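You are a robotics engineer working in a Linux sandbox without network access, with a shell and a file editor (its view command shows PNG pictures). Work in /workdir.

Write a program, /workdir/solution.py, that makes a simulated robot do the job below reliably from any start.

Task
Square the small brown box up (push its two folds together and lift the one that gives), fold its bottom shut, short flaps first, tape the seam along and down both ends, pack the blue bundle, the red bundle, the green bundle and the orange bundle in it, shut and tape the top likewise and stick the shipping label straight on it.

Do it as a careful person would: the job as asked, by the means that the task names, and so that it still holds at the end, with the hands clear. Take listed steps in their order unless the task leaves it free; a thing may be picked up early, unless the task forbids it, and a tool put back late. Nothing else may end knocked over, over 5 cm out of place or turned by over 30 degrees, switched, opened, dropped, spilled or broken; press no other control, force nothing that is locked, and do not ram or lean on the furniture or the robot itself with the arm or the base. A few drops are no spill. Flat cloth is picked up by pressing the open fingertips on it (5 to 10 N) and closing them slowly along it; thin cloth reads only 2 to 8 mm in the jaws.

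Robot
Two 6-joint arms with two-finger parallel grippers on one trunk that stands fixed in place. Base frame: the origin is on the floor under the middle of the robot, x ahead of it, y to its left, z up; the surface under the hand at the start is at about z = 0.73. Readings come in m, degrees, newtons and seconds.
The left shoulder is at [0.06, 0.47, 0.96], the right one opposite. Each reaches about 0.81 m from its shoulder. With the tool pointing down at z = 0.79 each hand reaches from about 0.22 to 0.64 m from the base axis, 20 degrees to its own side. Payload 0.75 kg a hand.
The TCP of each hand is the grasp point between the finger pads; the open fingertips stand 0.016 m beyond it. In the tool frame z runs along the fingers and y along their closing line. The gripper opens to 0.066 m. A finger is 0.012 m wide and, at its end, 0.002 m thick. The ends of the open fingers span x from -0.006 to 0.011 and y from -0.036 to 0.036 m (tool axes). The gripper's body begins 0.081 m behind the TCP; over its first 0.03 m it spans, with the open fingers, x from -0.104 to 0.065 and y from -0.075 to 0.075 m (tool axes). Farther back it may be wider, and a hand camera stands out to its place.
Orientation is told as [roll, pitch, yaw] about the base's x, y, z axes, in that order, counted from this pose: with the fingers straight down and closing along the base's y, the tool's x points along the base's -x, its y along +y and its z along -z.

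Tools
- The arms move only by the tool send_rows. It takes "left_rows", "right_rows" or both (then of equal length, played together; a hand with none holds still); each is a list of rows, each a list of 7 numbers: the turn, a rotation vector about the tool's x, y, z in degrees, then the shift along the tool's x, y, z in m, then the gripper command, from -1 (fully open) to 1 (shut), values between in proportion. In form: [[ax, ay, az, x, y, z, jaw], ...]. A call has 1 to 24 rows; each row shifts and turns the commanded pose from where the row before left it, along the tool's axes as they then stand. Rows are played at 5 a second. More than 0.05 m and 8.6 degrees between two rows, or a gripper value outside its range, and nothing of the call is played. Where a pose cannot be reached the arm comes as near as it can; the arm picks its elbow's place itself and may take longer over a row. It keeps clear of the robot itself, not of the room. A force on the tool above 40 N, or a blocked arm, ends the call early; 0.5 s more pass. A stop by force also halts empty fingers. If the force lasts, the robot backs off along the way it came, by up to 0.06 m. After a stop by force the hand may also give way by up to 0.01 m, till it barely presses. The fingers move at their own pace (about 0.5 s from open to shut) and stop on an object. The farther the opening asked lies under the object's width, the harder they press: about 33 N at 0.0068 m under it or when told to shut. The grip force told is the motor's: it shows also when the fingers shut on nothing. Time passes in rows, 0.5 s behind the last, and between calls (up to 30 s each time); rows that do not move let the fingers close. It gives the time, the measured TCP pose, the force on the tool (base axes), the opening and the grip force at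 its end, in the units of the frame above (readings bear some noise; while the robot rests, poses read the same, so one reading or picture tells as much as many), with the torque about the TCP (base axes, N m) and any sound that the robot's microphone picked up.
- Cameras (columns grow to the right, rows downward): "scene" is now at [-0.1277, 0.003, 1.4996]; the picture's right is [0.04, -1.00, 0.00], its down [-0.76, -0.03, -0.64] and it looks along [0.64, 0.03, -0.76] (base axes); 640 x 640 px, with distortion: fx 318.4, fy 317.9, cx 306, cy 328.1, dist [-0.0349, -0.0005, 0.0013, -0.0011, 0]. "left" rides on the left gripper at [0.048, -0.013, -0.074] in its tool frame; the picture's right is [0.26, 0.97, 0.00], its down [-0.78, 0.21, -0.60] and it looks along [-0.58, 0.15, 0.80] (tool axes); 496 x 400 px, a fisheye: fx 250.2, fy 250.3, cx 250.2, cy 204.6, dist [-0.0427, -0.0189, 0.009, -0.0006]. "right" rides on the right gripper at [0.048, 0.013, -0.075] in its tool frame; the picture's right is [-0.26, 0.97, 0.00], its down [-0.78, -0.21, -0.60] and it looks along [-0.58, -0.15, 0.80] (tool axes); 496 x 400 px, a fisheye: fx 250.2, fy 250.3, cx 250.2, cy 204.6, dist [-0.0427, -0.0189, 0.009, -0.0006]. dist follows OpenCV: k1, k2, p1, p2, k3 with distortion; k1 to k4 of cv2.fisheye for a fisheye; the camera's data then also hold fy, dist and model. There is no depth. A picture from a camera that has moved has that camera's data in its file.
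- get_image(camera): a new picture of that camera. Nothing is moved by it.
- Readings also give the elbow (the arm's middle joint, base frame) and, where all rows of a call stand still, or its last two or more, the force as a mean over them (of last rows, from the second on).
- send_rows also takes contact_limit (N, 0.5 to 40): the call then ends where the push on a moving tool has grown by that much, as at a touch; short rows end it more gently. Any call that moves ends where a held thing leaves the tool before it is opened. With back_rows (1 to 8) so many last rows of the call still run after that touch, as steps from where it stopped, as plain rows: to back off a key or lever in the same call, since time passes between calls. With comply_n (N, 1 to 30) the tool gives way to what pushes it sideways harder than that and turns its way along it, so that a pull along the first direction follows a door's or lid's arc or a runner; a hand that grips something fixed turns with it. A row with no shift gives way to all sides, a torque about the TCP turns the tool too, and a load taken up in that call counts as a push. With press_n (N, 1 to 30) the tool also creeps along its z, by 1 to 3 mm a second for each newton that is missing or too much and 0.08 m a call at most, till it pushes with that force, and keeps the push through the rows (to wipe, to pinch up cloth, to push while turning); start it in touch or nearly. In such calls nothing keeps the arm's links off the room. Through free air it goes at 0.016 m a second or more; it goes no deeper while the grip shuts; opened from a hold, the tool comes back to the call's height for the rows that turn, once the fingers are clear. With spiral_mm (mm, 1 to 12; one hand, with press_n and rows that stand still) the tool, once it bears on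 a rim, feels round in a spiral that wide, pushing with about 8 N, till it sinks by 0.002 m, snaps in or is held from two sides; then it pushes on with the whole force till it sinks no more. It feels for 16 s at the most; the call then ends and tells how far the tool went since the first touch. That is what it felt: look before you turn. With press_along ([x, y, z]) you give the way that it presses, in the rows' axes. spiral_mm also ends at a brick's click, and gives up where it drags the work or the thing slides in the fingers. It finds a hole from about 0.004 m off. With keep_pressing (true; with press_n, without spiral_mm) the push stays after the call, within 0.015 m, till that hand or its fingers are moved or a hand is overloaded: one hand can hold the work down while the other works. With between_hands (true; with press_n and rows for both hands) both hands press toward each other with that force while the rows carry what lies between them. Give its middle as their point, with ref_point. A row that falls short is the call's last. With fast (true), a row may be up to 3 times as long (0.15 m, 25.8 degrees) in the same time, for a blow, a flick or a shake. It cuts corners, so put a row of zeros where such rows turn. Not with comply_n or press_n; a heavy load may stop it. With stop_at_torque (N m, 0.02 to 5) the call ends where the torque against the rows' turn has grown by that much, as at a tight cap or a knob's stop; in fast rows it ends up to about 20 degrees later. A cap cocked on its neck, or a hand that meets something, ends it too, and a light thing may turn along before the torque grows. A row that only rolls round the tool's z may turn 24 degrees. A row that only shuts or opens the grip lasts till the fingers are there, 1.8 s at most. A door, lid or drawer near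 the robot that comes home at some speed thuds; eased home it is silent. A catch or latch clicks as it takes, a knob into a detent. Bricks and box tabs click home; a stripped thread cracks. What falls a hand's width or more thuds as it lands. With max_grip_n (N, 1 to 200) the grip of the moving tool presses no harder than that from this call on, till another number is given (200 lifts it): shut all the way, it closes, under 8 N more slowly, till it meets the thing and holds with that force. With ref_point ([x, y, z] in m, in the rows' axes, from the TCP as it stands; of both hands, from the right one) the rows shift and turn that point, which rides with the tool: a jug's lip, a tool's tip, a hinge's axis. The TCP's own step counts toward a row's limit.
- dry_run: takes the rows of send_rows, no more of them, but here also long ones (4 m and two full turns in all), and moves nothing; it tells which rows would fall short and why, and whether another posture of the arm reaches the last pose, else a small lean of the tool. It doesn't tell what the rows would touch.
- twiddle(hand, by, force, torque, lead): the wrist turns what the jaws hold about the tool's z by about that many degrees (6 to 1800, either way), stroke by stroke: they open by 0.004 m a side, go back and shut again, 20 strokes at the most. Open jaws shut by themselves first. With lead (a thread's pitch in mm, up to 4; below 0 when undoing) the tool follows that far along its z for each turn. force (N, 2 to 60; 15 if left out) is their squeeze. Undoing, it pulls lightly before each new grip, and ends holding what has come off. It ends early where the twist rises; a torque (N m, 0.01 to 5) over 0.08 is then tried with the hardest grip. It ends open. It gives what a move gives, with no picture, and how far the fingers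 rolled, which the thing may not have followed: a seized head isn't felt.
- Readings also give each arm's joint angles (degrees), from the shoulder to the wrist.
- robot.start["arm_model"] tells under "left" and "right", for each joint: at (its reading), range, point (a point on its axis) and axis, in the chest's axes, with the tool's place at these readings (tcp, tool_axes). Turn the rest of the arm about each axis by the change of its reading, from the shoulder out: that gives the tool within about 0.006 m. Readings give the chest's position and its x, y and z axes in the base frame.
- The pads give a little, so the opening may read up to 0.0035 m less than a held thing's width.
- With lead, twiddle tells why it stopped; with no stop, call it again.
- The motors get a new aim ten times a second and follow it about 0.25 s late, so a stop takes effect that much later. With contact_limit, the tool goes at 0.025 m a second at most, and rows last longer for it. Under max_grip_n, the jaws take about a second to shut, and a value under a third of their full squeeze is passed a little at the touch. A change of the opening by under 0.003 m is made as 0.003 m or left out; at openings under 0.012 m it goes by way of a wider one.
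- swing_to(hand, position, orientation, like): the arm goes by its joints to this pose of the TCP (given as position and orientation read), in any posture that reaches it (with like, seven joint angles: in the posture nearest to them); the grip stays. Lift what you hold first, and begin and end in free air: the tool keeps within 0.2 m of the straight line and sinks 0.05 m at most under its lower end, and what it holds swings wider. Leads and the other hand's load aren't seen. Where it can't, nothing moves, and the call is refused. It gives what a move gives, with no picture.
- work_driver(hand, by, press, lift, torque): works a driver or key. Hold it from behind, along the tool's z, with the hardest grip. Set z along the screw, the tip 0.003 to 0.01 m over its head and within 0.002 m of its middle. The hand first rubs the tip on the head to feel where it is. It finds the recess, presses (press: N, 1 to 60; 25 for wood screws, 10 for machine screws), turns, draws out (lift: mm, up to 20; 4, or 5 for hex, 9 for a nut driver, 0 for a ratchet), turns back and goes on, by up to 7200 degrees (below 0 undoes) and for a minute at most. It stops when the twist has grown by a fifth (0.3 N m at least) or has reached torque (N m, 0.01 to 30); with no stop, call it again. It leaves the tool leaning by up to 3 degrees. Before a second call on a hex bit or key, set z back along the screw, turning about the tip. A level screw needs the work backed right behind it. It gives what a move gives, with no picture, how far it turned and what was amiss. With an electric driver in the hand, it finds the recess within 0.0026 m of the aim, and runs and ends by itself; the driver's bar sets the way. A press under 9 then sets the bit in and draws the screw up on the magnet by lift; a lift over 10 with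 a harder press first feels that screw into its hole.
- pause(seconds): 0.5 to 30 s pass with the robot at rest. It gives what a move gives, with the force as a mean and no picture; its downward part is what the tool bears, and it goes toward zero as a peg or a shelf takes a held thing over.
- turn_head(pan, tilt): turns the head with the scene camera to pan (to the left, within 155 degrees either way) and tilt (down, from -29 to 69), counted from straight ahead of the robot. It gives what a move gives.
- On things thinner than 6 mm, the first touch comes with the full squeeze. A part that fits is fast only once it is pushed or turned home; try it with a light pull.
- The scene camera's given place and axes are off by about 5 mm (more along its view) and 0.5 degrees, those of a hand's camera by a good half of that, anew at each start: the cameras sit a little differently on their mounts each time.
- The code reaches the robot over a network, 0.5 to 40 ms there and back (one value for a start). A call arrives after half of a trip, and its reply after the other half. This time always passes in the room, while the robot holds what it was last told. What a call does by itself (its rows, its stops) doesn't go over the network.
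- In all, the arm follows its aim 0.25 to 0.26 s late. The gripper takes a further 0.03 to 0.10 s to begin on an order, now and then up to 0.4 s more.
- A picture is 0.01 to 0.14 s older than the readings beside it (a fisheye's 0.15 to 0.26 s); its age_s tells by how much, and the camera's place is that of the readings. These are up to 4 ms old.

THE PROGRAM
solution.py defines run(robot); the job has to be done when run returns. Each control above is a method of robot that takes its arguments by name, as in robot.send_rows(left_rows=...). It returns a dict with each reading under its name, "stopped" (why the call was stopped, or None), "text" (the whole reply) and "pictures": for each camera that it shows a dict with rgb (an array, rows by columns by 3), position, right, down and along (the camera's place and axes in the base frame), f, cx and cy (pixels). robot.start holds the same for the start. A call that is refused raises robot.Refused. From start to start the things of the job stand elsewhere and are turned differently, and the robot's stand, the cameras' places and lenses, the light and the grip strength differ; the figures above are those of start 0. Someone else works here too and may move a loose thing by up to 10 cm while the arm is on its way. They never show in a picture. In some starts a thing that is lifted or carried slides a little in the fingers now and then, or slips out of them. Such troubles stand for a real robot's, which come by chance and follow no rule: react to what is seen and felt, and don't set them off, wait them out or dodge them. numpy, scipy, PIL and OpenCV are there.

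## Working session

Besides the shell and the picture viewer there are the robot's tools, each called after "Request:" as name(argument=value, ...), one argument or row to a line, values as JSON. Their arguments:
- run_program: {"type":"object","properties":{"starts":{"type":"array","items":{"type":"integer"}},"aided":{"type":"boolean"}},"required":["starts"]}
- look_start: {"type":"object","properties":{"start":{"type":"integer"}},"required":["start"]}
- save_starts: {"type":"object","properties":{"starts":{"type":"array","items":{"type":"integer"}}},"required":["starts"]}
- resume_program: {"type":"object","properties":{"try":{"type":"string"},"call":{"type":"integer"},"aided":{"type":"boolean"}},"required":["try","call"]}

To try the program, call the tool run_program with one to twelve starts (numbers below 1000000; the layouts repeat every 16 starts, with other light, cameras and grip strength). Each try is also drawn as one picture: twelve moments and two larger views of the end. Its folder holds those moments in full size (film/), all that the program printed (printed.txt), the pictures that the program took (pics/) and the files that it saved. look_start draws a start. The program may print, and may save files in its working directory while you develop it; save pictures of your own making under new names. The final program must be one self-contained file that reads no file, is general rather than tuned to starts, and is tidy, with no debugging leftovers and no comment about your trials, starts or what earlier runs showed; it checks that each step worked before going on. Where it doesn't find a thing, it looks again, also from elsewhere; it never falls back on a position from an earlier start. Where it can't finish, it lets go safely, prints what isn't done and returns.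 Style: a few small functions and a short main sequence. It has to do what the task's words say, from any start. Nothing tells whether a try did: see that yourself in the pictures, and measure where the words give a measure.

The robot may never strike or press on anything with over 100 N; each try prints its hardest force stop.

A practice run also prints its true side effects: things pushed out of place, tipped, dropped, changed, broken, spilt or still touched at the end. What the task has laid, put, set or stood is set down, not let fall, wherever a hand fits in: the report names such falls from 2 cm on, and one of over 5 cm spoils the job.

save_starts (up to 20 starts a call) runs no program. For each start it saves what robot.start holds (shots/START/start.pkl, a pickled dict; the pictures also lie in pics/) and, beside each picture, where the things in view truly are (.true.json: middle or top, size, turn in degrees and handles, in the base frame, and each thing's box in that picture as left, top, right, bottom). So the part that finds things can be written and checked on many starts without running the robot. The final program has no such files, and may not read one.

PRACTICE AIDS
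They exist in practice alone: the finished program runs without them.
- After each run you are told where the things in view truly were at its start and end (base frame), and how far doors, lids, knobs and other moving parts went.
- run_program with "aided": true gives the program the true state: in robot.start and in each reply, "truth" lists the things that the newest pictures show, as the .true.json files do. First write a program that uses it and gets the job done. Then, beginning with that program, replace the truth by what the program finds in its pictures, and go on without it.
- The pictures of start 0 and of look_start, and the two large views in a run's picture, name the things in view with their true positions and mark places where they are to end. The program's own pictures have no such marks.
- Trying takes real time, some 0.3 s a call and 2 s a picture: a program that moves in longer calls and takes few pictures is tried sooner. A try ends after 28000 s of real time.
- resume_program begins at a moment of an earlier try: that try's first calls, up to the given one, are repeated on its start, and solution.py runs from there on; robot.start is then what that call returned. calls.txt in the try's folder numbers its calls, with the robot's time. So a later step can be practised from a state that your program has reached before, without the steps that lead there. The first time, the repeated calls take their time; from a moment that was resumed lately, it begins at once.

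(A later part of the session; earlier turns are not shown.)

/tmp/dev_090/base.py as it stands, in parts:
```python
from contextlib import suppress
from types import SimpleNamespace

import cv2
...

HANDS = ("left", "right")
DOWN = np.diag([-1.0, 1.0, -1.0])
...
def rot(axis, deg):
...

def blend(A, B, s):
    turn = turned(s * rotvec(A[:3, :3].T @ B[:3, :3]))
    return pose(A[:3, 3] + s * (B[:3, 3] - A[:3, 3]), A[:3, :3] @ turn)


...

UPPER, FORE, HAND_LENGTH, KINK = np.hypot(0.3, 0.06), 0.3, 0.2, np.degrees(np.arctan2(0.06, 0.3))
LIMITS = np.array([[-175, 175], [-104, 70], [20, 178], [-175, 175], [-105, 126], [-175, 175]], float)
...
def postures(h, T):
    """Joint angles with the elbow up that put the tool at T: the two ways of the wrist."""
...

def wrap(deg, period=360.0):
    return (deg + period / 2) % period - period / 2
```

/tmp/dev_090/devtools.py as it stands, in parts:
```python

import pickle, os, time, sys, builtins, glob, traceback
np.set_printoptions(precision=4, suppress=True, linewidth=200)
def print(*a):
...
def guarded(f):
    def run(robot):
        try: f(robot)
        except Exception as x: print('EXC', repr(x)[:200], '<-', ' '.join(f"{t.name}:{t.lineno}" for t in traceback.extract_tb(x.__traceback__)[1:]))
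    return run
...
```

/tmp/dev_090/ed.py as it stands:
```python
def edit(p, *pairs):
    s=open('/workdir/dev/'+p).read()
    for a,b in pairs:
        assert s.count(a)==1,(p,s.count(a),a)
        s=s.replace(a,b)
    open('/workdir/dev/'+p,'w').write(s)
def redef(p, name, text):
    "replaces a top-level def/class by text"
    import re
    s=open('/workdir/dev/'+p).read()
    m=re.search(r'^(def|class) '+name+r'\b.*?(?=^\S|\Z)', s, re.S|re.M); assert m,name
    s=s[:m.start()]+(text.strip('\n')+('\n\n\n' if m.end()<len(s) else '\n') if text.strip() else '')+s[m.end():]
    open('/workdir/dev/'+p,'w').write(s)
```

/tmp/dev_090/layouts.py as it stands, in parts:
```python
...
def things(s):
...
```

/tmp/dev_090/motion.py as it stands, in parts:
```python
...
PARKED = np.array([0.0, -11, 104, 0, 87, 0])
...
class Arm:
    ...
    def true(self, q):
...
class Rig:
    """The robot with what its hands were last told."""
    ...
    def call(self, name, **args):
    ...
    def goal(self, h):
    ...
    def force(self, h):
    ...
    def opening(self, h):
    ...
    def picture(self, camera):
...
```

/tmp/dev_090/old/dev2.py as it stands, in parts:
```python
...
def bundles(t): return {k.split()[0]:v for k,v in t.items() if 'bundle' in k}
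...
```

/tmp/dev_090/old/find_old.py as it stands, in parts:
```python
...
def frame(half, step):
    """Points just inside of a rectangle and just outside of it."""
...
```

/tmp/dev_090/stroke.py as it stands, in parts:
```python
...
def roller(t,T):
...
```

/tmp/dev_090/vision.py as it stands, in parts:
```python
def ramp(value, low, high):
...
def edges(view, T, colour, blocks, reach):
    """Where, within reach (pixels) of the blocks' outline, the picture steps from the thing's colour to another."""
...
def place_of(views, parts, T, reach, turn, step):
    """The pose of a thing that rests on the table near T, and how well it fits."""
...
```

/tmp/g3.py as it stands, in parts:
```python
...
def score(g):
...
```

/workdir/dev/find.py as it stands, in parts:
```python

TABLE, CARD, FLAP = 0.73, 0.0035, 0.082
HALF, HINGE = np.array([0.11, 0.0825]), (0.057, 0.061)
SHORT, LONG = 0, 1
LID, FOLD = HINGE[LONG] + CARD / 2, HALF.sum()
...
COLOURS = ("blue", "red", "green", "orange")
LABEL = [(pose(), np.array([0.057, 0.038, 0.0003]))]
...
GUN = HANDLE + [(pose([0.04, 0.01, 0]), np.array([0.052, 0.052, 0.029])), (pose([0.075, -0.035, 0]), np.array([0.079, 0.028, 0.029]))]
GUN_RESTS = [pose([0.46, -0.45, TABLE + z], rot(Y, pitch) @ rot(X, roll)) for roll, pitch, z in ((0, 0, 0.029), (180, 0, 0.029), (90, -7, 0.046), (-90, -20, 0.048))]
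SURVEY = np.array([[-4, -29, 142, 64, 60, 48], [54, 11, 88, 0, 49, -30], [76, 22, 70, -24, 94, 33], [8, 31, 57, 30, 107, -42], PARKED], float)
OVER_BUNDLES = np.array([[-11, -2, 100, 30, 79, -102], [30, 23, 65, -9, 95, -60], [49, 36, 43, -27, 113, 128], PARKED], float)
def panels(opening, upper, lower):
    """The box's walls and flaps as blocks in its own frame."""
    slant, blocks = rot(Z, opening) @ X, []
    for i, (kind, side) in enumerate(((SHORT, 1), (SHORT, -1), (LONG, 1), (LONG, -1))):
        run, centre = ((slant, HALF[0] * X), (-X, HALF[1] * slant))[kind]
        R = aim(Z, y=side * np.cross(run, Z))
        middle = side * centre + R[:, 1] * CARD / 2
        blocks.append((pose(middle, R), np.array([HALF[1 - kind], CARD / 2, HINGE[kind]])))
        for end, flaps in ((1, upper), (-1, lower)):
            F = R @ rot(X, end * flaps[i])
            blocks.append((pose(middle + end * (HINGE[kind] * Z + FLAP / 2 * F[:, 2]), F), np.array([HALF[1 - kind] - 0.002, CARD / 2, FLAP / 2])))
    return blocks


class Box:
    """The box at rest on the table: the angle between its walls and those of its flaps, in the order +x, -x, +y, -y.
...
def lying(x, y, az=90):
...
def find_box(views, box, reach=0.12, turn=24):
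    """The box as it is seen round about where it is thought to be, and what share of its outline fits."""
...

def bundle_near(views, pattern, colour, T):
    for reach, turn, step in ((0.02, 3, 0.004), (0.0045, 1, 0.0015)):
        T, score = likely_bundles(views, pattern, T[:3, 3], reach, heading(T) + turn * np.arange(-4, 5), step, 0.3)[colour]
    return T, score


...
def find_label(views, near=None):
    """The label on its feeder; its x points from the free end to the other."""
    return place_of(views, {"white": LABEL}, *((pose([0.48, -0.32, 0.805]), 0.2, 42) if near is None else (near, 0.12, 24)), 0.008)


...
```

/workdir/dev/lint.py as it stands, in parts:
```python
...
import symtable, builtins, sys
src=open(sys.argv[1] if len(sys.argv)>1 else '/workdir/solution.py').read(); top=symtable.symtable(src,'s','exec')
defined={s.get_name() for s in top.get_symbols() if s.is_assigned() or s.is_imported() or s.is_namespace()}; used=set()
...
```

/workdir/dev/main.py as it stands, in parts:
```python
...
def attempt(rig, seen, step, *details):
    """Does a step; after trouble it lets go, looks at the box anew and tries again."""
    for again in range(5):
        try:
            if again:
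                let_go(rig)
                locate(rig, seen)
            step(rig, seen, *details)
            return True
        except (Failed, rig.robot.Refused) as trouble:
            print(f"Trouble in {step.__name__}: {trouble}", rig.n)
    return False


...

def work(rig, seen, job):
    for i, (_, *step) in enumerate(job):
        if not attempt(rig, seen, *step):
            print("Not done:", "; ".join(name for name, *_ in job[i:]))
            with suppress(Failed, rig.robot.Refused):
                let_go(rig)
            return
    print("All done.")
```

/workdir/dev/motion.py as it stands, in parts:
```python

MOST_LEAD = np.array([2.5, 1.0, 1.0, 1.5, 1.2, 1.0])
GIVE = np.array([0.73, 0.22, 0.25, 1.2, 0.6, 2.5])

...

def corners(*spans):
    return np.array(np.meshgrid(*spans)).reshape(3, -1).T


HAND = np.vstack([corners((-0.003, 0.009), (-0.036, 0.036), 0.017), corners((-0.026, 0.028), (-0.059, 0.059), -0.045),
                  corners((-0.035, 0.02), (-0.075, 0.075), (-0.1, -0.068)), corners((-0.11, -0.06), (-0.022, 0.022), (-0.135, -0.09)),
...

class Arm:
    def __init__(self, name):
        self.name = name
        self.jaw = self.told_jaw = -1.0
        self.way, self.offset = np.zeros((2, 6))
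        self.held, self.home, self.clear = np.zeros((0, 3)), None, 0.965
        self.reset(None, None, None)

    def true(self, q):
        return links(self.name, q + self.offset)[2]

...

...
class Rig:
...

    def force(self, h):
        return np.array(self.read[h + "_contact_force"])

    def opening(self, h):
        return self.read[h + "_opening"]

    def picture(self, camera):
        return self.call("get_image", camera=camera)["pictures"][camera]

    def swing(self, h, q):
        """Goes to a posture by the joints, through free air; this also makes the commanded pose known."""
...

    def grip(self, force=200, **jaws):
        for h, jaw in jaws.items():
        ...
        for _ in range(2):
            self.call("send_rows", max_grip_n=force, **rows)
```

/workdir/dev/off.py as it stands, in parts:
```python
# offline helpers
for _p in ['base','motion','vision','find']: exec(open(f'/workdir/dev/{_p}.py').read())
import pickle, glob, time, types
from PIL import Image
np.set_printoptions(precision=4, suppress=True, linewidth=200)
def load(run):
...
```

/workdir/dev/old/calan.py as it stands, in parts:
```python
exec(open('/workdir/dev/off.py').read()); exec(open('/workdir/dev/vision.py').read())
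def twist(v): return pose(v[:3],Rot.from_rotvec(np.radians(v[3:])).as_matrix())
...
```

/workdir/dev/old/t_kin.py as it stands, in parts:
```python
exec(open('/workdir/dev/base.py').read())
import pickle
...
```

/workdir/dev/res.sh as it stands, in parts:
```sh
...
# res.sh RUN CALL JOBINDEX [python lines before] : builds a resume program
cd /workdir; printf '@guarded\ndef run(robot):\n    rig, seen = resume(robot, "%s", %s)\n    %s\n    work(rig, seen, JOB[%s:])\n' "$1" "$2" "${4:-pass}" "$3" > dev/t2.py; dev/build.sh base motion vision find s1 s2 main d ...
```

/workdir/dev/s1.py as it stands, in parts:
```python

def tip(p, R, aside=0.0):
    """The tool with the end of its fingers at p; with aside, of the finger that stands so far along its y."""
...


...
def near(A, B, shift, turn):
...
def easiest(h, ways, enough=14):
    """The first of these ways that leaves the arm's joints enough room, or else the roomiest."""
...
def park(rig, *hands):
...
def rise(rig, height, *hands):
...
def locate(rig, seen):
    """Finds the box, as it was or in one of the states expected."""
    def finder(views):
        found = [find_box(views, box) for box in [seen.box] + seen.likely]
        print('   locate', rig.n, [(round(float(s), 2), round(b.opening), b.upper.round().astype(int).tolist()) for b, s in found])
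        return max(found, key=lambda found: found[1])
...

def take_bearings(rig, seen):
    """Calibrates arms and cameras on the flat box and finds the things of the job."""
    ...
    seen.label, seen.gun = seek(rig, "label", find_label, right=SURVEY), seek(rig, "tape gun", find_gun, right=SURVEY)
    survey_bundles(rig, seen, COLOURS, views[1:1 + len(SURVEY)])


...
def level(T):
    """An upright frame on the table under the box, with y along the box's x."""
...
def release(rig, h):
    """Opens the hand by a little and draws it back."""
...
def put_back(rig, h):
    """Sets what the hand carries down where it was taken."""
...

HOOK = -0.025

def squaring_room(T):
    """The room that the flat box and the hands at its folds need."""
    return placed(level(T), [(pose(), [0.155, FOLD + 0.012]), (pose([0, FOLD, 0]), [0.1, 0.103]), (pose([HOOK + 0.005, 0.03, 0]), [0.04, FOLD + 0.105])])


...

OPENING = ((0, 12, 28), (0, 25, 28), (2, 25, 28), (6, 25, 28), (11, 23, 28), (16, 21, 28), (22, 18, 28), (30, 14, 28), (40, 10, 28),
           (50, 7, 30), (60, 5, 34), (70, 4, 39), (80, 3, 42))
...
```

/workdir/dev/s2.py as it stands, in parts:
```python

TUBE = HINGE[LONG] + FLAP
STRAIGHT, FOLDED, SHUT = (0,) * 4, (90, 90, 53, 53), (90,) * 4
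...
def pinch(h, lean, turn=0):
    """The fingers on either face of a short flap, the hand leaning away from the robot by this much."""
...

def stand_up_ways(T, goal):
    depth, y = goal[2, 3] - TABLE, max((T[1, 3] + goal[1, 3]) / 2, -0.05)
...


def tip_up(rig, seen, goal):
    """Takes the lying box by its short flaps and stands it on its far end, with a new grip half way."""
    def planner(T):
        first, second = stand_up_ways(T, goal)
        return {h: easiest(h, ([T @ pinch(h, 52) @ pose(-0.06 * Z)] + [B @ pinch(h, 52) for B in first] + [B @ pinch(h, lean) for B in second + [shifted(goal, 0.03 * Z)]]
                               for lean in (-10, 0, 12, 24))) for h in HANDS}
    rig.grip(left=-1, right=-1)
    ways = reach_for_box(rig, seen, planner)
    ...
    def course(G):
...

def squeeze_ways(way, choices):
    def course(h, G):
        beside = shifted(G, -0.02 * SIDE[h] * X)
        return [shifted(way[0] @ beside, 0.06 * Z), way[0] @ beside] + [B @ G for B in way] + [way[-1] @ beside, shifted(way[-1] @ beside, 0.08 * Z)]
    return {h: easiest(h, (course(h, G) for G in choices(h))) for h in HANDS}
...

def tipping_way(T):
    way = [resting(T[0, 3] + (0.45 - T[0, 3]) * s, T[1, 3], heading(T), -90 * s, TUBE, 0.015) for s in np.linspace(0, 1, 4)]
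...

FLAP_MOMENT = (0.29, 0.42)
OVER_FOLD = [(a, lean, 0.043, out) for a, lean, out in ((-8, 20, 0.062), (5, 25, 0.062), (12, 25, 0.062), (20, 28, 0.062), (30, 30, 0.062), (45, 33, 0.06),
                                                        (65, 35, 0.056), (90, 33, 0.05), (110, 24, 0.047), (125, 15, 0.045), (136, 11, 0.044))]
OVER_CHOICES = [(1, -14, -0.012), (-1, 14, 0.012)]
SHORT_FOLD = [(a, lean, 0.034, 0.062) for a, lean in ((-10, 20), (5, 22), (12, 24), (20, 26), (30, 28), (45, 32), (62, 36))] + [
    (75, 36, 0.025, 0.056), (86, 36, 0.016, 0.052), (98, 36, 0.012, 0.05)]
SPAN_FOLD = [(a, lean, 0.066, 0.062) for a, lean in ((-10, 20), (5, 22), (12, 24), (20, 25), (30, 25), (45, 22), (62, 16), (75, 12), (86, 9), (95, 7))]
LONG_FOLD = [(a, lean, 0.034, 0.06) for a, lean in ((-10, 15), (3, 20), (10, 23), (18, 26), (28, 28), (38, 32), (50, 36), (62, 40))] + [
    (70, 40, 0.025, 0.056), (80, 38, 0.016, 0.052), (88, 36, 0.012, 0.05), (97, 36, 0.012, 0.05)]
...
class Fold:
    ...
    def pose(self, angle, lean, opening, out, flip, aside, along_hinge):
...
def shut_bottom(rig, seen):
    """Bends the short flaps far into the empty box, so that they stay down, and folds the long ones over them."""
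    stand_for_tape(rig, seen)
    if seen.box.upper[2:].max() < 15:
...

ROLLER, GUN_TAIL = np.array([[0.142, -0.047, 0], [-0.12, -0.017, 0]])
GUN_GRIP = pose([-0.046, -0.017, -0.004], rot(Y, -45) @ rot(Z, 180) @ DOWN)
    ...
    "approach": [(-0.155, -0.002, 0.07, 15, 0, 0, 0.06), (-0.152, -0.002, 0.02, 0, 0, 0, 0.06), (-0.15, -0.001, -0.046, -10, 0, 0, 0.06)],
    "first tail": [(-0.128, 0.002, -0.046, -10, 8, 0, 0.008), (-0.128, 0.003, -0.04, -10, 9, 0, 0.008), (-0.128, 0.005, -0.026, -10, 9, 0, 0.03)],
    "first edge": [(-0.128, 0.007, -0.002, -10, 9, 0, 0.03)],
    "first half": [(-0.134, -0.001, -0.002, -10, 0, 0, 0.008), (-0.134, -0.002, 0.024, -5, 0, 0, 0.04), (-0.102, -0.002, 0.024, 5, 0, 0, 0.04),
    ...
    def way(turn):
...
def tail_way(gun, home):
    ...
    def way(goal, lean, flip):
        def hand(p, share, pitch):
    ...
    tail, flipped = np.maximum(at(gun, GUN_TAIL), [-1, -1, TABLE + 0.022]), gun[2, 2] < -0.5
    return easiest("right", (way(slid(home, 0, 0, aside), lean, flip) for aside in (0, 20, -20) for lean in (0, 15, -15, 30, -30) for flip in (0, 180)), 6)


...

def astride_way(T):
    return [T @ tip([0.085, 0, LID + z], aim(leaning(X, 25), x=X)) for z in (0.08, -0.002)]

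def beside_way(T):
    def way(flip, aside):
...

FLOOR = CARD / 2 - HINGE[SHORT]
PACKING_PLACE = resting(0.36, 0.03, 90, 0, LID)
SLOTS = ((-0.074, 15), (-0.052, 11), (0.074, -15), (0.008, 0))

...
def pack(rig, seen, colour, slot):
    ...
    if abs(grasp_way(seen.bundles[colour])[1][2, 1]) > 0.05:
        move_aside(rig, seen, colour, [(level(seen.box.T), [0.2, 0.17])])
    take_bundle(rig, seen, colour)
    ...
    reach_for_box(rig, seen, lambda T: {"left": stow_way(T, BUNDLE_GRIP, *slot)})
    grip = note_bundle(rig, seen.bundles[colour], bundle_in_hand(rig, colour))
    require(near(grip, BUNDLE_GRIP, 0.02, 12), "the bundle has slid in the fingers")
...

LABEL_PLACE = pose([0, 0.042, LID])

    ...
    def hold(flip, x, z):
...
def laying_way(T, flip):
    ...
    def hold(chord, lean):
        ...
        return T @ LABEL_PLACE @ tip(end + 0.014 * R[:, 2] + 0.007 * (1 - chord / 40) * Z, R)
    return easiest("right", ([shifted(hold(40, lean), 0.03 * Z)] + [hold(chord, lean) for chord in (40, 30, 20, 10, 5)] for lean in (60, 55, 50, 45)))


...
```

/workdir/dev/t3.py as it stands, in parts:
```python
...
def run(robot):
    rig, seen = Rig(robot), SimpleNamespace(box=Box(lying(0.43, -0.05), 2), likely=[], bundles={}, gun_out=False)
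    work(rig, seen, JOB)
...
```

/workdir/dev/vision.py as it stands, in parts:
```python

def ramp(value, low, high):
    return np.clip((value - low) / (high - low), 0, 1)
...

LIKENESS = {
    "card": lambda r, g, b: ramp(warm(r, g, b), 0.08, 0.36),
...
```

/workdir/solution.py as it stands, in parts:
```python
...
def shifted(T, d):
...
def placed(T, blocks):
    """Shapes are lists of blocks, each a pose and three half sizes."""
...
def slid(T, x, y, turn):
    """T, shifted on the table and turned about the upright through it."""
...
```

```bash
cd /workdir; cat > /tmp/e3.py <<'E'
exec(open('/workdir/dev/ed.py').read())
def doc(p, *pairs):
    import re
    s=open('/workdir/dev/'+p).read()
    for name,text in pairs:
        m=list(re.finditer(r'^( *)(def|class) '+name+r'\b.*:\n', s, re.M)); assert len(m)==1,(name,len(m)); m=m[0]
        assert not s[m.end():].lstrip().startswith('"""'),name
        s=s[:m.end()]+m.group(1)+'    """'+text+'"""\n'+('\n' if m.group(2)=='class' else '')+s[m.end():]
    open('/workdir/dev/'+p,'w').write(s)
def head(t): return '# '+('--- '+t+' ').ljust(118,'-')+'\n\n'
edit('base.py',('from contextlib import suppress\nfrom types import SimpleNamespace\n','''"""Squares a flat box up, shuts and tapes its bottom, packs four bundles in it, shuts and tapes its top and labels it.

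Poses are 4 x 4 matrices (T), lengths are in metres and angles in degrees. A way is a list of poses for a hand.
The steps of the job and the main sequence are at the end of the file."""
from contextlib import suppress
'''),
('HANDS = (',head('Geometry')+'HANDS = ('),
('UPPER, FORE, HAND_LENGTH, KINK =',head('The arms')+'UPPER, FORE, HAND_LENGTH, KINK ='),
('''def wrap(deg, period=360.0):
    return (deg + period / 2) % period - period / 2
''',''),
('''def blend(A''','''def wrap(deg):
    return (deg + 180) % 360 - 180


def corners(*spans):
    """All points with their x, y and z taken from these spans."""
    return np.array(np.meshgrid(*spans)).reshape(3, -1).T


def blend(A'''))
doc('base.py',('gap','The distance and the angle between two poses.'),('rpy',"The tool's axes for an orientation as the robot tells it."),('angles',"The orientation, as the robot tells it, for the tool's axes."))
s=open('/workdir/dev/base.py').read().rstrip('\n')+'\n'; open('/workdir/dev/base.py','w').write(s)
edit('motion.py',('''def corners(*spans):
    return np.array(np.meshgrid(*spans)).reshape(3, -1).T


HAND = ''','''# The corners of the fingers, the gripper's body and its cameras, in the tool's frame.
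HAND = '''),
('''MOST_LEAD = np.array([2.5, 1.0, 1.0, 1.5, 1.2, 1.0])
GIVE = np.array([0.73, 0.22, 0.25, 1.2, 0.6, 2.5])''','''GIVE = np.array([0.73, 0.22, 0.25, 1.2, 0.6, 2.5])  # degrees that each joint gives per N m
MOST_LEAD = np.array([2.5, 1.0, 1.0, 1.5, 1.2, 1.0])  # degrees by which a joint that is held back may be urged on'''),
('''    def force(self, h):
        return np.array(self.read[h + "_contact_force"])

''',''),('''    def picture(self, camera):
        return self.call("get_image", camera=camera)["pictures"][camera]

''',''),
('def grip(self, force=200, **jaws):','def grip(self, **jaws):'),('max_grip_n=force','max_grip_n=200'),
('class Arm:\n','''class Arm:
    """What is known of an arm and what it was last told.

    offset: the errors of the joints' readings; way: the side of its friction on which each joint rests;
    load: the force that the hand is to exert; trim: a correction of the joints' commands;
    held: the outline of what the hand carries; home: the way to put that back; clear: a height above all things."""

'''))
doc('motion.py',('along','The pose at a fractional index of a way.'),('row','The row of send_rows that leads from one commanded pose to the next.'),
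 ('pose',"Where the hand truly is."),('relax','Ends all pushing, from the next move on.'))
edit('vision.py',('def ramp(',head('Fitting shapes to pictures')+'def ramp('),
('LIKENESS = {','LIKENESS = {  # how much a pixel looks like each colour, from 0 to 1'))
doc('vision.py',('spots',"Points that are given each in the frame of one block, in the common frame."),('pixels','Where points show in the picture, if the camera is at T.'))
edit('find.py',('TABLE, CARD, FLAP =',head('The things of the job and how they are found')+'TABLE, CARD, FLAP ='),
('HINGE = np.array([0.11, 0.0825]), (0.057, 0.061)','HINGE = np.array([0.11, 0.0825]), (0.057, 0.061)  # from the middle of the box to its walls and to its short and long flaps'),
('SURVEY = np.array(','# Postures from which a hand\'s camera overlooks its side of the table, and the left one\'s the bundles.\nSURVEY = np.array('),
('''GUN_RESTS = [pose([0.46, -0.45, TABLE + z], rot(Y, pitch) @ rot(X, roll)) for roll, pitch, z in ((0, 0, 0.029), (180, 0, 0.029), (90, -7, 0.046), (-90, -20, 0.048))]''',
'''GUN_RESTS = [pose([0.46, -0.45, TABLE + z], rot(Y, pitch) @ rot(X, roll))  # on a side or on edge, amid the area searched
             for roll, pitch, z in ((0, 0, 0.029), (180, 0, 0.029), (90, -7, 0.046), (-90, -20, 0.048))]'''),
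('''    return place_of(views, {"white": LABEL}, *((pose([0.48, -0.32, 0.805]), 0.2, 42) if near is None else (near, 0.12, 24)), 0.008)''',
'''    area = (pose([0.48, -0.32, TABLE + 0.075]), 0.2, 42) if near is None else (near, 0.12, 24)
    return place_of(views, {"white": LABEL}, *area, 0.008)'''))
doc('find.py',('look','New pictures, with the cameras at their calibrated places.'),('survey',"Pictures of a hand's camera from several postures."),
 ('lying','The frame of a box that lies on its side.'),('bundle_near','The pose of a standing bundle close to T, and its score.'))
edit('s1.py',('def tip(',head('Common moves')+'def tip('),
('def take_bearings(',head('Finding the things and making room')+'def take_bearings('),
('HOOK = -0.025',"HOOK = -0.025  # where along the flat box's folds the fingers push"),
('OPENING = ((0, 12, 28),',head('Squaring the box up')+"# The angle of the rising wall, the push of the hands and the left hand's roll.\nOPENING = ((0, 12, 28),"))
doc('s1.py',('survey_bundles','Finds these bundles, standing outside of the box.'),('rim',"Points along the blocks' edges."),
 ('note_bundle','Notes that the left hand holds a bundle, and where that belongs.'),('move_aside','Sets a bundle down at the nearest place outside of an area.'))
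edit('s2.py',('TUBE = HINGE',head('Standing, moving and laying the box')+'TUBE = HINGE'),
('FLAP_MOMENT = (0.29, 0.42)',head('Folding the flaps')+'FLAP_MOMENT = (0.29, 0.42)  # N m that it takes to bend a short and a long flap'),
('''OVER_FOLD = [(a, lean, 0.043, out) for a, lean, out in ((-8, 20, 0.062), (5, 25, 0.062), (12, 25, 0.062), (20, 28, 0.062), (30, 30, 0.062), (45, 33, 0.06),
                                                        (65,''','''OVER_FOLD = [(a, lean, 0.043, out) for a, lean, out in (
    (-8, 20, 0.062), (5, 25, 0.062), (12, 25, 0.062), (20, 28, 0.062), (30, 30, 0.062), (45, 33, 0.06),
    (65,'''),
('''SPAN_FOLD = [(a, lean, 0.066, 0.062) for a, lean in ((-10''','''SPAN_FOLD = [(a, lean, 0.066, 0.062) for a, lean in (
    (-10'''),
('ROLLER, GUN_TAIL =',head('Taping')+"# In the gun's frame: its roller, its tail and the hand's grip; then the gun as it settles in that grip, in the tool's frame.\nROLLER, GUN_TAIL ="),
('FLOOR = CARD',head('Packing')+'FLOOR = CARD'),
('(0.074, -15), (0.008, 0))','(0.074, -15), (0.008, 0))  # where along the box each bundle is let go, and its lean'),
('LABEL_PLACE = pose([0, 0.042, LID])',head('Labelling')+'LABEL_PLACE = pose([0, 0.042, LID])  # on the lid, beside the tape'))
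doc('s2.py',('stand_up_ways',"The box's poses from lying to half tilted, and from there to standing at the goal."),
 ('squeeze_ways',"The hands' ways to the box's end walls, along with it and off again."),
 ('tipping_way',"The box's poses from standing to lying."),
 ('let_flaps_set_dummy','') if False else ('astride_way',"The left hand's way down on both long flaps, ahead of the roller."),
 ('beside_way',"The left hand's way down on the far long flap, out of the roller's way."),
 ('stand_for_tape','Stands the box where it can be shut and taped.'),('dab_way','Down on the label with the shut fingertips.'))
open('/workdir/dev/main.py','w').write('\n\n'+head('The job')+'''class Seen:
    """What is known of the things on the table.

    likely: other states in which the box may be found next; table: its near and left edge; bundles: those not yet packed;
    gun: where the gun belongs; taped: whether the seam that is uppermost is done."""

    def __init__(self):
        self.box, self.likely = Box(lying(0.43, -0.05), 2), []  # flat, amid the area searched
        self.table = self.label = self.gun = None
        self.bundles, self.gun_out, self.taped = {}, False, False


def let_go(rig):
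    """Frees the hands, sets down what one of them still carries, and parks them."""
    carrying = [h for h in HANDS if rig.arm[h].home and rig.opening(h) > 0.01]
    for h in carrying:
        rise(rig, 0.04, h)
    for h in HANDS:
        if h not in carrying and rig.goal(h) is not None and not near(rig.goal(h), rig.arm[h].true(PARKED), 0.01, 5):
            release(rig, h)
            park(rig, h)
    for h in carrying:
        put_back(rig, h)
        park(rig, h)


def attempt(rig, seen, step, *details):
    """Does a step; after trouble it lets go, looks at the box anew and tries again."""
    for again in range(5):
        try:
            if again:
                let_go(rig)
                locate(rig, seen)
            step(rig, seen, *details)
            return True
        except (Failed, rig.robot.Refused, ValueError) as trouble:
            print(f"Trouble in {step.__name__}: {trouble}", rig.n)
    return False


JOB = [("find the things", take_bearings),
       ("square the box up", square_up),
       ("fold its bottom shut", shut_bottom),
       ("tape its bottom", tape_seam),
       ("lay it down", lay_down),
       *((f"pack the {colour} bundle", pack, colour, slot) for colour, slot in zip(COLOURS, SLOTS)),
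       ("fold its top shut", shut_top),
       ("tape its top", tape_seam),
       ("stick the label on", stick_label)]


def work(rig, seen, job):
    for i, (_, *step) in enumerate(job):
        if not attempt(rig, seen, *step):
            with suppress(Failed, rig.robot.Refused):
                let_go(rig)
            print("Not done:", "; ".join(name for name, *_ in job[i:]))
            return
    print("All done.")
''')
edit('devtools.py',('import pickle,','from types import SimpleNamespace\nimport pickle,'))
edit('t3.py',('SimpleNamespace(box=Box(lying(0.43, -0.05), 2), likely=[], bundles={}, gun_out=False)','Seen()'))
edit('off.py',('import pickle, glob, time, types','import pickle, glob, time, types\nfrom types import SimpleNamespace\ndef wrap(deg, period=360.0): return (deg + period / 2) % period - period / 2'))
E
python3 /tmp/e3.py
cat > dev/final.py <<'E'
# builds the final solution.py from the dev parts, without the dev prints
import re
s=''.join(open(f'/workdir/dev/{p}.py').read() for p in 'base motion vision find s1 s2 main'.split())
s=re.sub(r"^.*\bprint\('.*\n",'',s,flags=re.M).replace('", rig.n)','")')
s=s.replace('def work(rig, seen, job):\n','def run(robot):\n    rig, seen = Rig(robot), Seen()\n').replace('enumerate(job)','enumerate(JOB)').replace('in job[i:]','in JOB[i:]')
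s=s.replace('''        found = [find_box(views, box) for box in [seen.box] + seen.likely]
        return max(found, key''','''        return max((find_box(views, box) for box in [seen.box] + seen.likely), key''')
s=re.sub(r'\n{4,}','\n\n\n',s)
assert 'rig.n' not in s and 'truth' not in s
open('/workdir/solution.py','w').write(s)
E
python3 dev/final.py; python3 -m py_compile solution.py; python3 dev/lint.py; wc -l solution.py; awk 'length>145{print NR": "length}' solution.py | tr '\n' ' '; python3 -m pyflakes solution.py 2>&1 | head; python3 -m pycodestyle --max-line-length=160 solution.py 2>&1 | head
```

```text
unused: ['run']
1845 solution.py
632: 147 1024: 153 1172: 170 1224: 149 1416: 146 1456: 155 1710: 150 
python3.13: No module named pyflakes
python3.13: No module named pycodestyle
```

```bash
cd /workdir; cat > /tmp/e4.py <<'E'
exec(open('/workdir/dev/ed.py').read())
edit('find.py',('''            blocks.append((pose(middle + end * (HINGE[kind] * Z + FLAP / 2 * F[:, 2]), F), np.array([HALF[1 - kind] - 0.002, CARD / 2, FLAP / 2])))''',
'''            flap = pose(middle + end * (HINGE[kind] * Z + FLAP / 2 * F[:, 2]), F)
            blocks.append((flap, np.array([HALF[1 - kind] - 0.002, CARD / 2, FLAP / 2])))'''))
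edit('s1.py',('''    return placed(level(T), [(pose(), [0.155, FOLD + 0.012]), (pose([0, FOLD, 0]), [0.1, 0.103]), (pose([HOOK''','''    return placed(level(T), [(pose(), [0.155, FOLD + 0.012]), (pose([0, FOLD, 0]), [0.1, 0.103]),
                             (pose([HOOK'''))
edit('s2.py',('''    def planner(T):
        first, second = stand_up_ways(T, goal)
        return {h: easiest(h, ([T @ pinch(h, 52) @ pose(-0.06 * Z)] + [B @ pinch(h, 52) for B in first] + [B @ pinch(h, lean) for B in second + [shifted(goal, 0.03 * Z)]]
                               for lean in (-10, 0, 12, 24))) for h in HANDS}
''','''    def course(h, T, lean):
        first, second = stand_up_ways(T, goal)
        return ([T @ pinch(h, 52) @ pose(-0.06 * Z)] + [B @ pinch(h, 52) for B in first]
                + [B @ pinch(h, lean) for B in second + [shifted(goal, 0.03 * Z)]])

    def planner(T):
        return {h: easiest(h, (course(h, T, lean) for lean in (-10, 0, 12, 24))) for h in HANDS}
'''),
('''        return [shifted(way[0] @ beside, 0.06 * Z), way[0] @ beside] + [B @ G for B in way] + [way[-1] @ beside, shifted(way[-1] @ beside, 0.08 * Z)]''',
'''        first, last = way[0] @ beside, way[-1] @ beside
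        return [shifted(first, 0.06 * Z), first] + [B @ G for B in way] + [last, shifted(last, 0.08 * Z)]'''),
('''(-0.128, 0.003, -0.04, -10, 9, 0, 0.008), (''','''(-0.128, 0.003, -0.04, -10, 9, 0, 0.008),
                   ('''),
('''    return easiest("right", (way(slid(home, 0, 0, aside), lean, flip) for aside in (0, 20, -20) for lean in (0, 15, -15, 30, -30) for flip in (0, 180)), 6)''',
'''    return easiest("right", (way(slid(home, 0, 0, aside), lean, flip)
                             for aside in (0, 20, -20) for lean in (0, 15, -15, 30, -30) for flip in (0, 180)), 6)'''),
('''    return easiest("right", ([shifted(hold(40, lean), 0.03 * Z)] + [hold(chord, lean) for chord in (40, 30, 20, 10, 5)] for lean in (60, 55, 50, 45)))''',
'''    return easiest("right", ([shifted(hold(40, lean), 0.03 * Z)] + [hold(chord, lean) for chord in (40, 30, 20, 10, 5)]
                             for lean in (60, 55, 50, 45)))'''))
E
python3 /tmp/e4.py; python3 dev/final.py; python3 -m py_compile solution.py; python3 dev/lint.py; grep -n "print" solution.py; tail -62 solution.py; mkdir -p keep; cp solution.py keep/final_092.py
```

```text
unused: ['run']
1831:            print(f"Trouble in {step.__name__}: {trouble}")
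1852:            print("Not done:", "; ".join(name for name, *_ in JOB[i:]))
1854:    print("All done.")
# --- The job ----------------------------------------------------------------------------------------------------------

class Seen:
    """What is known of the things on the table.

    likely: other states in which the box may be found next; table: its near and left edge; bundles: those not yet packed;
    gun: where the gun belongs; taped: whether the seam that is uppermost is done."""

    def __init__(self):
        self.box, self.likely = Box(lying(0.43, -0.05), 2), []  # flat, amid the area searched
        self.table = self.label = self.gun = None
        self.bundles, self.gun_out, self.taped = {}, False, False


def let_go(rig):
    """Frees the hands, sets down what one of them still carries, and parks them."""
    carrying = [h for h in HANDS if rig.arm[h].home and rig.opening(h) > 0.01]
    for h in carrying:
        rise(rig, 0.04, h)
    for h in HANDS:
        if h not in carrying and rig.goal(h) is not None and not near(rig.goal(h), rig.arm[h].true(PARKED), 0.01, 5):
            release(rig, h)
            park(rig, h)
    for h in carrying:
        put_back(rig, h)
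        park(rig, h)


def attempt(rig, seen, step, *details):
    """Does a step; after trouble it lets go, looks at the box anew and tries again."""
    for again in range(5):
        try:
            if again:
                let_go(rig)
                locate(rig, seen)
            step(rig, seen, *details)
            return True
        except (Failed, rig.robot.Refused, ValueError) as trouble:
            print(f"Trouble in {step.__name__}: {trouble}")
    return False


JOB = [("find the things", take_bearings),
       ("square the box up", square_up),
       ("fold its bottom shut", shut_bottom),
       ("tape its bottom", tape_seam),
       ("lay it down", lay_down),
       *((f"pack the {colour} bundle", pack, colour, slot) for colour, slot in zip(COLOURS, SLOTS)),
       ("fold its top shut", shut_top),
       ("tape its top", tape_seam),
       ("stick the label on", stick_label)]


def run(robot):
    rig, seen = Rig(robot), Seen()
    for i, (_, *step) in enumerate(JOB):
        if not attempt(rig, seen, *step):
            with suppress(Failed, rig.robot.Refused):
                let_go(rig)
            print("Not done:", "; ".join(name for name, *_ in JOB[i:]))
            return
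    print("All done.")
```

Request:
run_program(
  starts=[100,101,102,103,104,105,106,107,108,109,110,111],
)

```text
start 100: the program ran to its end; ended at 1162 s after 946 calls; force stops 0; side effects: none; picture: runs/092_start100/film.png
truly, at the start (base frame, m): blue bundle middle [0.298, 0.221, 0.78], turned -96.0 degrees; small brown box inside top [0.368, 0.032, 0.816], turned -90.0 degrees; red bundle middle [0.424, 0.239, 0.78], turned 94.0 degrees; green bundle middle [0.554, 0.274, 0.78], turned 75.0 degrees; orange bundle middle [0.662, 0.271, 0.78], turned 96.0 degrees; shipping label middle [0.48, -0.323, 0.805], turned -99.0 degrees; small brown box left bottom flap middle [0.324, 0.06, 0.739], turned to 0.0 degrees (shut 90.0, open 0.0); small brown box front bottom flap middle [0.32, 0.032, 0.732], turned to 0.0 degrees (shut 90.0, open 0.0); small brown box back bottom flap middle [0.319, -0.132, 0.741], turned to 0.0 degrees (shut 90.0, open 0.0); small brown box left wall middle [0.422, 0.06, 0.739], turned to 2.0 degrees (shut 90.0, open 0.0); small brown box back wall middle [0.422, -0.133, 0.741], turned to 178.0 degrees (shut 90.0, open 0.0); small brown box left top flap middle [0.521, 0.06, 0.739], turned to 0.0 degrees (shut 90.0, open 0.0); small brown box front top flap middle [0.525, 0.032, 0.732], turned to 0.0 degrees (shut 90.0, open 0.0); small brown box back top flap middle [0.525, -0.133, 0.741], turned to 0.0 degrees (shut 90.0, open 0.0)
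truly, at the end (base frame, m): small brown box middle [0.432, -0.002, 0.792], turned -36.0 degrees; blue bundle middle [0.456, -0.126, 0.787], turned -125.0 degrees; red bundle middle [0.427, -0.099, 0.787], turned 54.0 degrees; green bundle middle [0.326, -0.03, 0.787], turned 54.0 degrees; orange bundle middle [0.38, -0.07, 0.783], turned -125.0 degrees; shipping label middle [0.358, -0.11, 0.855], turned 54.0 degrees; red tape gun middle [0.457, -0.518, 0.759], turned 8.0 degrees; label feeder middle [0.506, -0.327, 0.767], turned -99.0 degrees; small brown box back top flap middle [0.362, -0.108, 0.853], turned to 90.2 degrees (shut 90.0, open 0.0); small brown box right top flap middle [0.441, -0.114, 0.849], turned to 89.9 degrees (shut 90.0, open 0.0); small brown box back wall middle [0.338, -0.142, 0.792], turned to 92.1 degrees (shut 90.0, open 0.0); small brown box right wall middle [0.476, -0.138, 0.792], turned to 87.9 degrees (shut 90.0, open 0.0)
truly, parts that move: small brown box left bottom flap turns from 90 (shut) to 0 (open) degrees: 0 at the start, -2.7 to 143 on the way, 89.7 at the end; small brown box front bottom flap turns from 90 (shut) to 0 (open) degrees: 0 at the start, 0 to 90.3 on the way, 90 at the end; small brown box back bottom flap turns from 90 (shut) to 0 (open) degrees: 0 at the start, 0 to 90.3 on the way, 90 at the end; small brown box left wall turns from 90 (shut) to 0 (open) degrees: 2 at the start, 2 to 135 on the way, 87.9 at the end; small brown box back wall turns from 90 (shut) to 0 (open) degrees: 178 at the start, 45 to 178 on the way, 92.1 at the end; small brown box left top flap turns from 90 (shut) to 0 (open) degrees: 0 at the start, -1.6 to 99.7 on the way, 89.9 at the end; small brown box front top flap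 turns from 90 (shut) to 0 (open) degrees: 0 at the start, -1.5 to 90.3 on the way, 90.2 at the end; small brown box back top flap turns from 90 (shut) to 0 (open) degrees: 0 at the start, -1.4 to 90.3 on the way, 90.2 at the end
All done.

start 101: the program ran to its end; ended at 1176 s after 972 calls; force stops 0; side effects: none; picture: runs/092_start101/film.png
truly, at the start (base frame, m): blue bundle middle [0.3, 0.284, 0.78], turned -77.0 degrees; small brown box inside top [0.391, 0.072, 0.816], turned -90.0 degrees; red bundle middle [0.401, 0.361, 0.78], turned 96.0 degrees; green bundle middle [0.498, 0.233, 0.78], turned -14.0 degrees; orange bundle middle [0.663, 0.321, 0.78], turned 45.0 degrees; shipping label middle [0.49, -0.265, 0.805], turned -93.0 degrees; small brown box back bottom flap middle [0.343, -0.092, 0.741], turned to 0.0 degrees (shut 90.0, open 0.0); small brown box back wall middle [0.446, -0.092, 0.741], turned to 178.0 degrees (shut 90.0, open 0.0); small brown box front bottom flap middle [0.343, 0.072, 0.732], turned to 0.0 degrees (shut 90.0, open 0.0); small brown box left bottom flap middle [0.347, 0.1, 0.739], turned to 0.0 degrees (shut 90.0, open 0.0); small brown box left wall middle [0.446, 0.1, 0.739], turned to 2.0 degrees (shut 90.0, open 0.0); small brown box back top flap middle [0.549, -0.092, 0.741], turned to 0.0 degrees (shut 90.0, open 0.0); small brown box front top flap middle [0.549, 0.072, 0.732], turned to 0.0 degrees (shut 90.0, open 0.0); small brown box left top flap middle [0.545, 0.1, 0.739], turned to 0.0 degrees (shut 90.0, open 0.0); label feeder middle [0.516, -0.267, 0.767], turned -93.0 degrees; leaflet middle [0.715, -0.048, 0.863], turned -94.0 degrees
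truly, at the end (base frame, m): small brown box middle [0.435, 0.023, 0.792], turned -31.0 degrees; blue bundle middle [0.469, -0.096, 0.787], turned -121.0 degrees; red bundle middle [0.438, -0.074, 0.787], turned 59.0 degrees; green bundle middle [0.332, -0.011, 0.787], turned 57.0 degrees; orange bundle middle [0.39, -0.048, 0.785], turned 60.0 degrees; shipping label middle [0.372, -0.082, 0.855], turned 59.0 degrees; red tape gun middle [0.491, -0.486, 0.759], turned 23.0 degrees; label feeder middle [0.516, -0.267, 0.767], turned -93.0 degrees; small brown box back top flap middle [0.374, -0.088, 0.853], turned to 90.2 degrees (shut 90.0, open 0.0); small brown box back wall middle [0.353, -0.124, 0.792], turned to 92.0 degrees (shut 90.0, open 0.0); small brown box right top flap middle [0.453, -0.088, 0.849], turned to 89.9 degrees (shut 90.0, open 0.0)
truly, parts that move: small brown box back bottom flap turns from 90 (shut) to 0 (open) degrees: 0 at the start, 0 to 90.3 on the way, 90 at the end; small brown box back wall turns from 90 (shut) to 0 (open) degrees: 178 at the start, 45 to 178 on the way, 92 at the end; small brown box front bottom flap turns from 90 (shut) to 0 (open) degrees: 0 at the start, 0 to 90.3 on the way, 90 at the end; small brown box left bottom flap turns from 90 (shut) to 0 (open) degrees: 0 at the start, -0.9 to 145.9 on the way, 89.7 at the end; small brown box left wall turns from 90 (shut) to 0 (open) degrees: 2 at the start, 2 to 135 on the way, 88 at the end; small brown box back top flap turns from 90 (shut) to 0 (open) degrees: 0 at the start, 0 to 90.3 on the way, 90.2 at the end; small brown box front top flap turns from 90 (shut) to 0 (open) degrees: 0 at the start, 0 to 90.3 on the way, 90.2 at the end; small brown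 box left top flap turns from 90 (shut) to 0 (open) degrees: 0 at the start, -0.8 to 99.5 on the way, 89.9 at the end
All done.

start 102: the program ran to its end; ended at 1171 s after 952 calls; force stops 0; side effects: none; picture: runs/092_start102/film.png
truly, at the start (base frame, m): small brown box middle [0.446, 0.073, 0.732], turned -90.0 degrees; blue bundle middle [0.312, 0.346, 0.78], turned 113.0 degrees; small brown box inside top [0.391, 0.073, 0.816], turned -90.0 degrees; red bundle middle [0.409, 0.339, 0.78], turned 91.0 degrees; green bundle middle [0.501, 0.31, 0.78], turned -89.0 degrees; orange bundle middle [0.611, 0.317, 0.78], turned -138.0 degrees; shipping label middle [0.521, -0.29, 0.805], turned -90.0 degrees; small brown box back bottom flap middle [0.343, -0.092, 0.741], turned to 0.0 degrees (shut 90.0, open 0.0); small brown box back wall middle [0.446, -0.092, 0.741], turned to 178.0 degrees (shut 90.0, open 0.0); small brown box front bottom flap middle [0.343, 0.073, 0.732], turned to 0.0 degrees (shut 90.0, open 0.0); small brown box left bottom flap middle [0.347, 0.1, 0.739], turned to 0.0 degrees (shut 90.0, open 0.0); small brown box left wall middle [0.446, 0.1, 0.739], turned to 2.0 degrees (shut 90.0, open 0.0); small brown box back top flap middle [0.549, -0.092, 0.741], turned to 0.0 degrees (shut 90.0, open 0.0); small brown box front top flap middle [0.549, 0.073, 0.732], turned to 0.0 degrees (shut 90.0, open 0.0); small brown box left top flap middle [0.545, 0.1, 0.739], turned to 0.0 degrees (shut 90.0, open 0.0); label feeder middle [0.547, -0.29, 0.767], turned -90.0 degrees
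truly, at the end (base frame, m): small brown box middle [0.43, 0.011, 0.792], turned -31.0 degrees; blue bundle middle [0.463, -0.106, 0.787], turned -121.0 degrees; red bundle middle [0.431, -0.087, 0.787], turned 59.0 degrees; green bundle middle [0.325, -0.02, 0.787], turned -121.0 degrees; orange bundle middle [0.385, -0.058, 0.783], turned -120.0 degrees; shipping label middle [0.37, -0.1, 0.855], turned 59.0 degrees; red tape gun middle [0.476, -0.444, 0.759], turned 6.0 degrees; label feeder middle [0.547, -0.29, 0.767], turned -90.0 degrees; small brown box back top flap middle [0.367, -0.099, 0.853], turned to 90.2 degrees (shut 90.0, open 0.0); small brown box back wall middle [0.345, -0.135, 0.792], turned to 91.1 degrees (shut 90.0, open 0.0); small brown box right top flap middle [0.447, -0.099, 0.849], turned to 89.9 degrees (shut 90.0, open 0.0)
truly, parts that move: small brown box back bottom flap turns from 90 (shut) to 0 (open) degrees: 0 at the start, 0 to 90.3 on the way, 90 at the end; small brown box back wall turns from 90 (shut) to 0 (open) degrees: 178 at the start, 45 to 178 on the way, 91.1 at the end; small brown box front bottom flap turns from 90 (shut) to 0 (open) degrees: 0 at the start, 0 to 90.3 on the way, 90 at the end; small brown box left bottom flap turns from 90 (shut) to 0 (open) degrees: 0 at the start, -0.9 to 144.2 on the way, 89.7 at the end; small brown box left wall turns from 90 (shut) to 0 (open) degrees: 2 at the start, 2 to 135 on the way, 88.9 at the end; small brown box back top flap turns from 90 (shut) to 0 (open) degrees: 0 at the start, -1.6 to 90.3 on the way, 90.2 at the end; small brown box front top flap turns from 90 (shut) to 0 (open) degrees: 0 at the start, 0 to 90.3 on the way, 90.2 at the end; small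 brown box left top flap turns from 90 (shut) to 0 (open) degrees: 0 at the start, -1.4 to 100.2 on the way, 89.9 at the end
All done.

start 103: the program ran to its end; ended at 1254 s after 1024 calls; force stops 0; side effects: none; picture: runs/092_start103/film.png
truly, at the start (base frame, m): blue bundle middle [0.309, 0.264, 0.78], turned 77.0 degrees; small brown box inside top [0.419, 0.028, 0.816], turned -91.0 degrees; red bundle middle [0.408, 0.236, 0.78], turned -106.0 degrees; green bundle middle [0.508, 0.23, 0.78], turned -97.0 degrees; orange bundle middle [0.7, 0.248, 0.78], turned 48.0 degrees; shipping label middle [0.487, -0.315, 0.805], turned -98.0 degrees; small brown box back bottom flap middle [0.368, -0.136, 0.741], turned to 0.0 degrees (shut 90.0, open 0.0); small brown box front bottom flap middle [0.371, 0.029, 0.732], turned to 0.0 degrees (shut 90.0, open 0.0); small brown box left bottom flap middle [0.375, 0.057, 0.739], turned to 0.0 degrees (shut 90.0, open 0.0); small brown box back wall middle [0.471, -0.137, 0.741], turned to 178.0 degrees (shut 90.0, open 0.0); small brown box left wall middle [0.474, 0.055, 0.739], turned to 2.0 degrees (shut 90.0, open 0.0); small brown box back top flap middle [0.573, -0.139, 0.741], turned to 0.0 degrees (shut 90.0, open 0.0); small brown box left top flap middle [0.572, 0.054, 0.739], turned to 0.0 degrees (shut 90.0, open 0.0); small brown box front top flap middle [0.576, 0.026, 0.732], turned to 0.0 degrees (shut 90.0, open 0.0)
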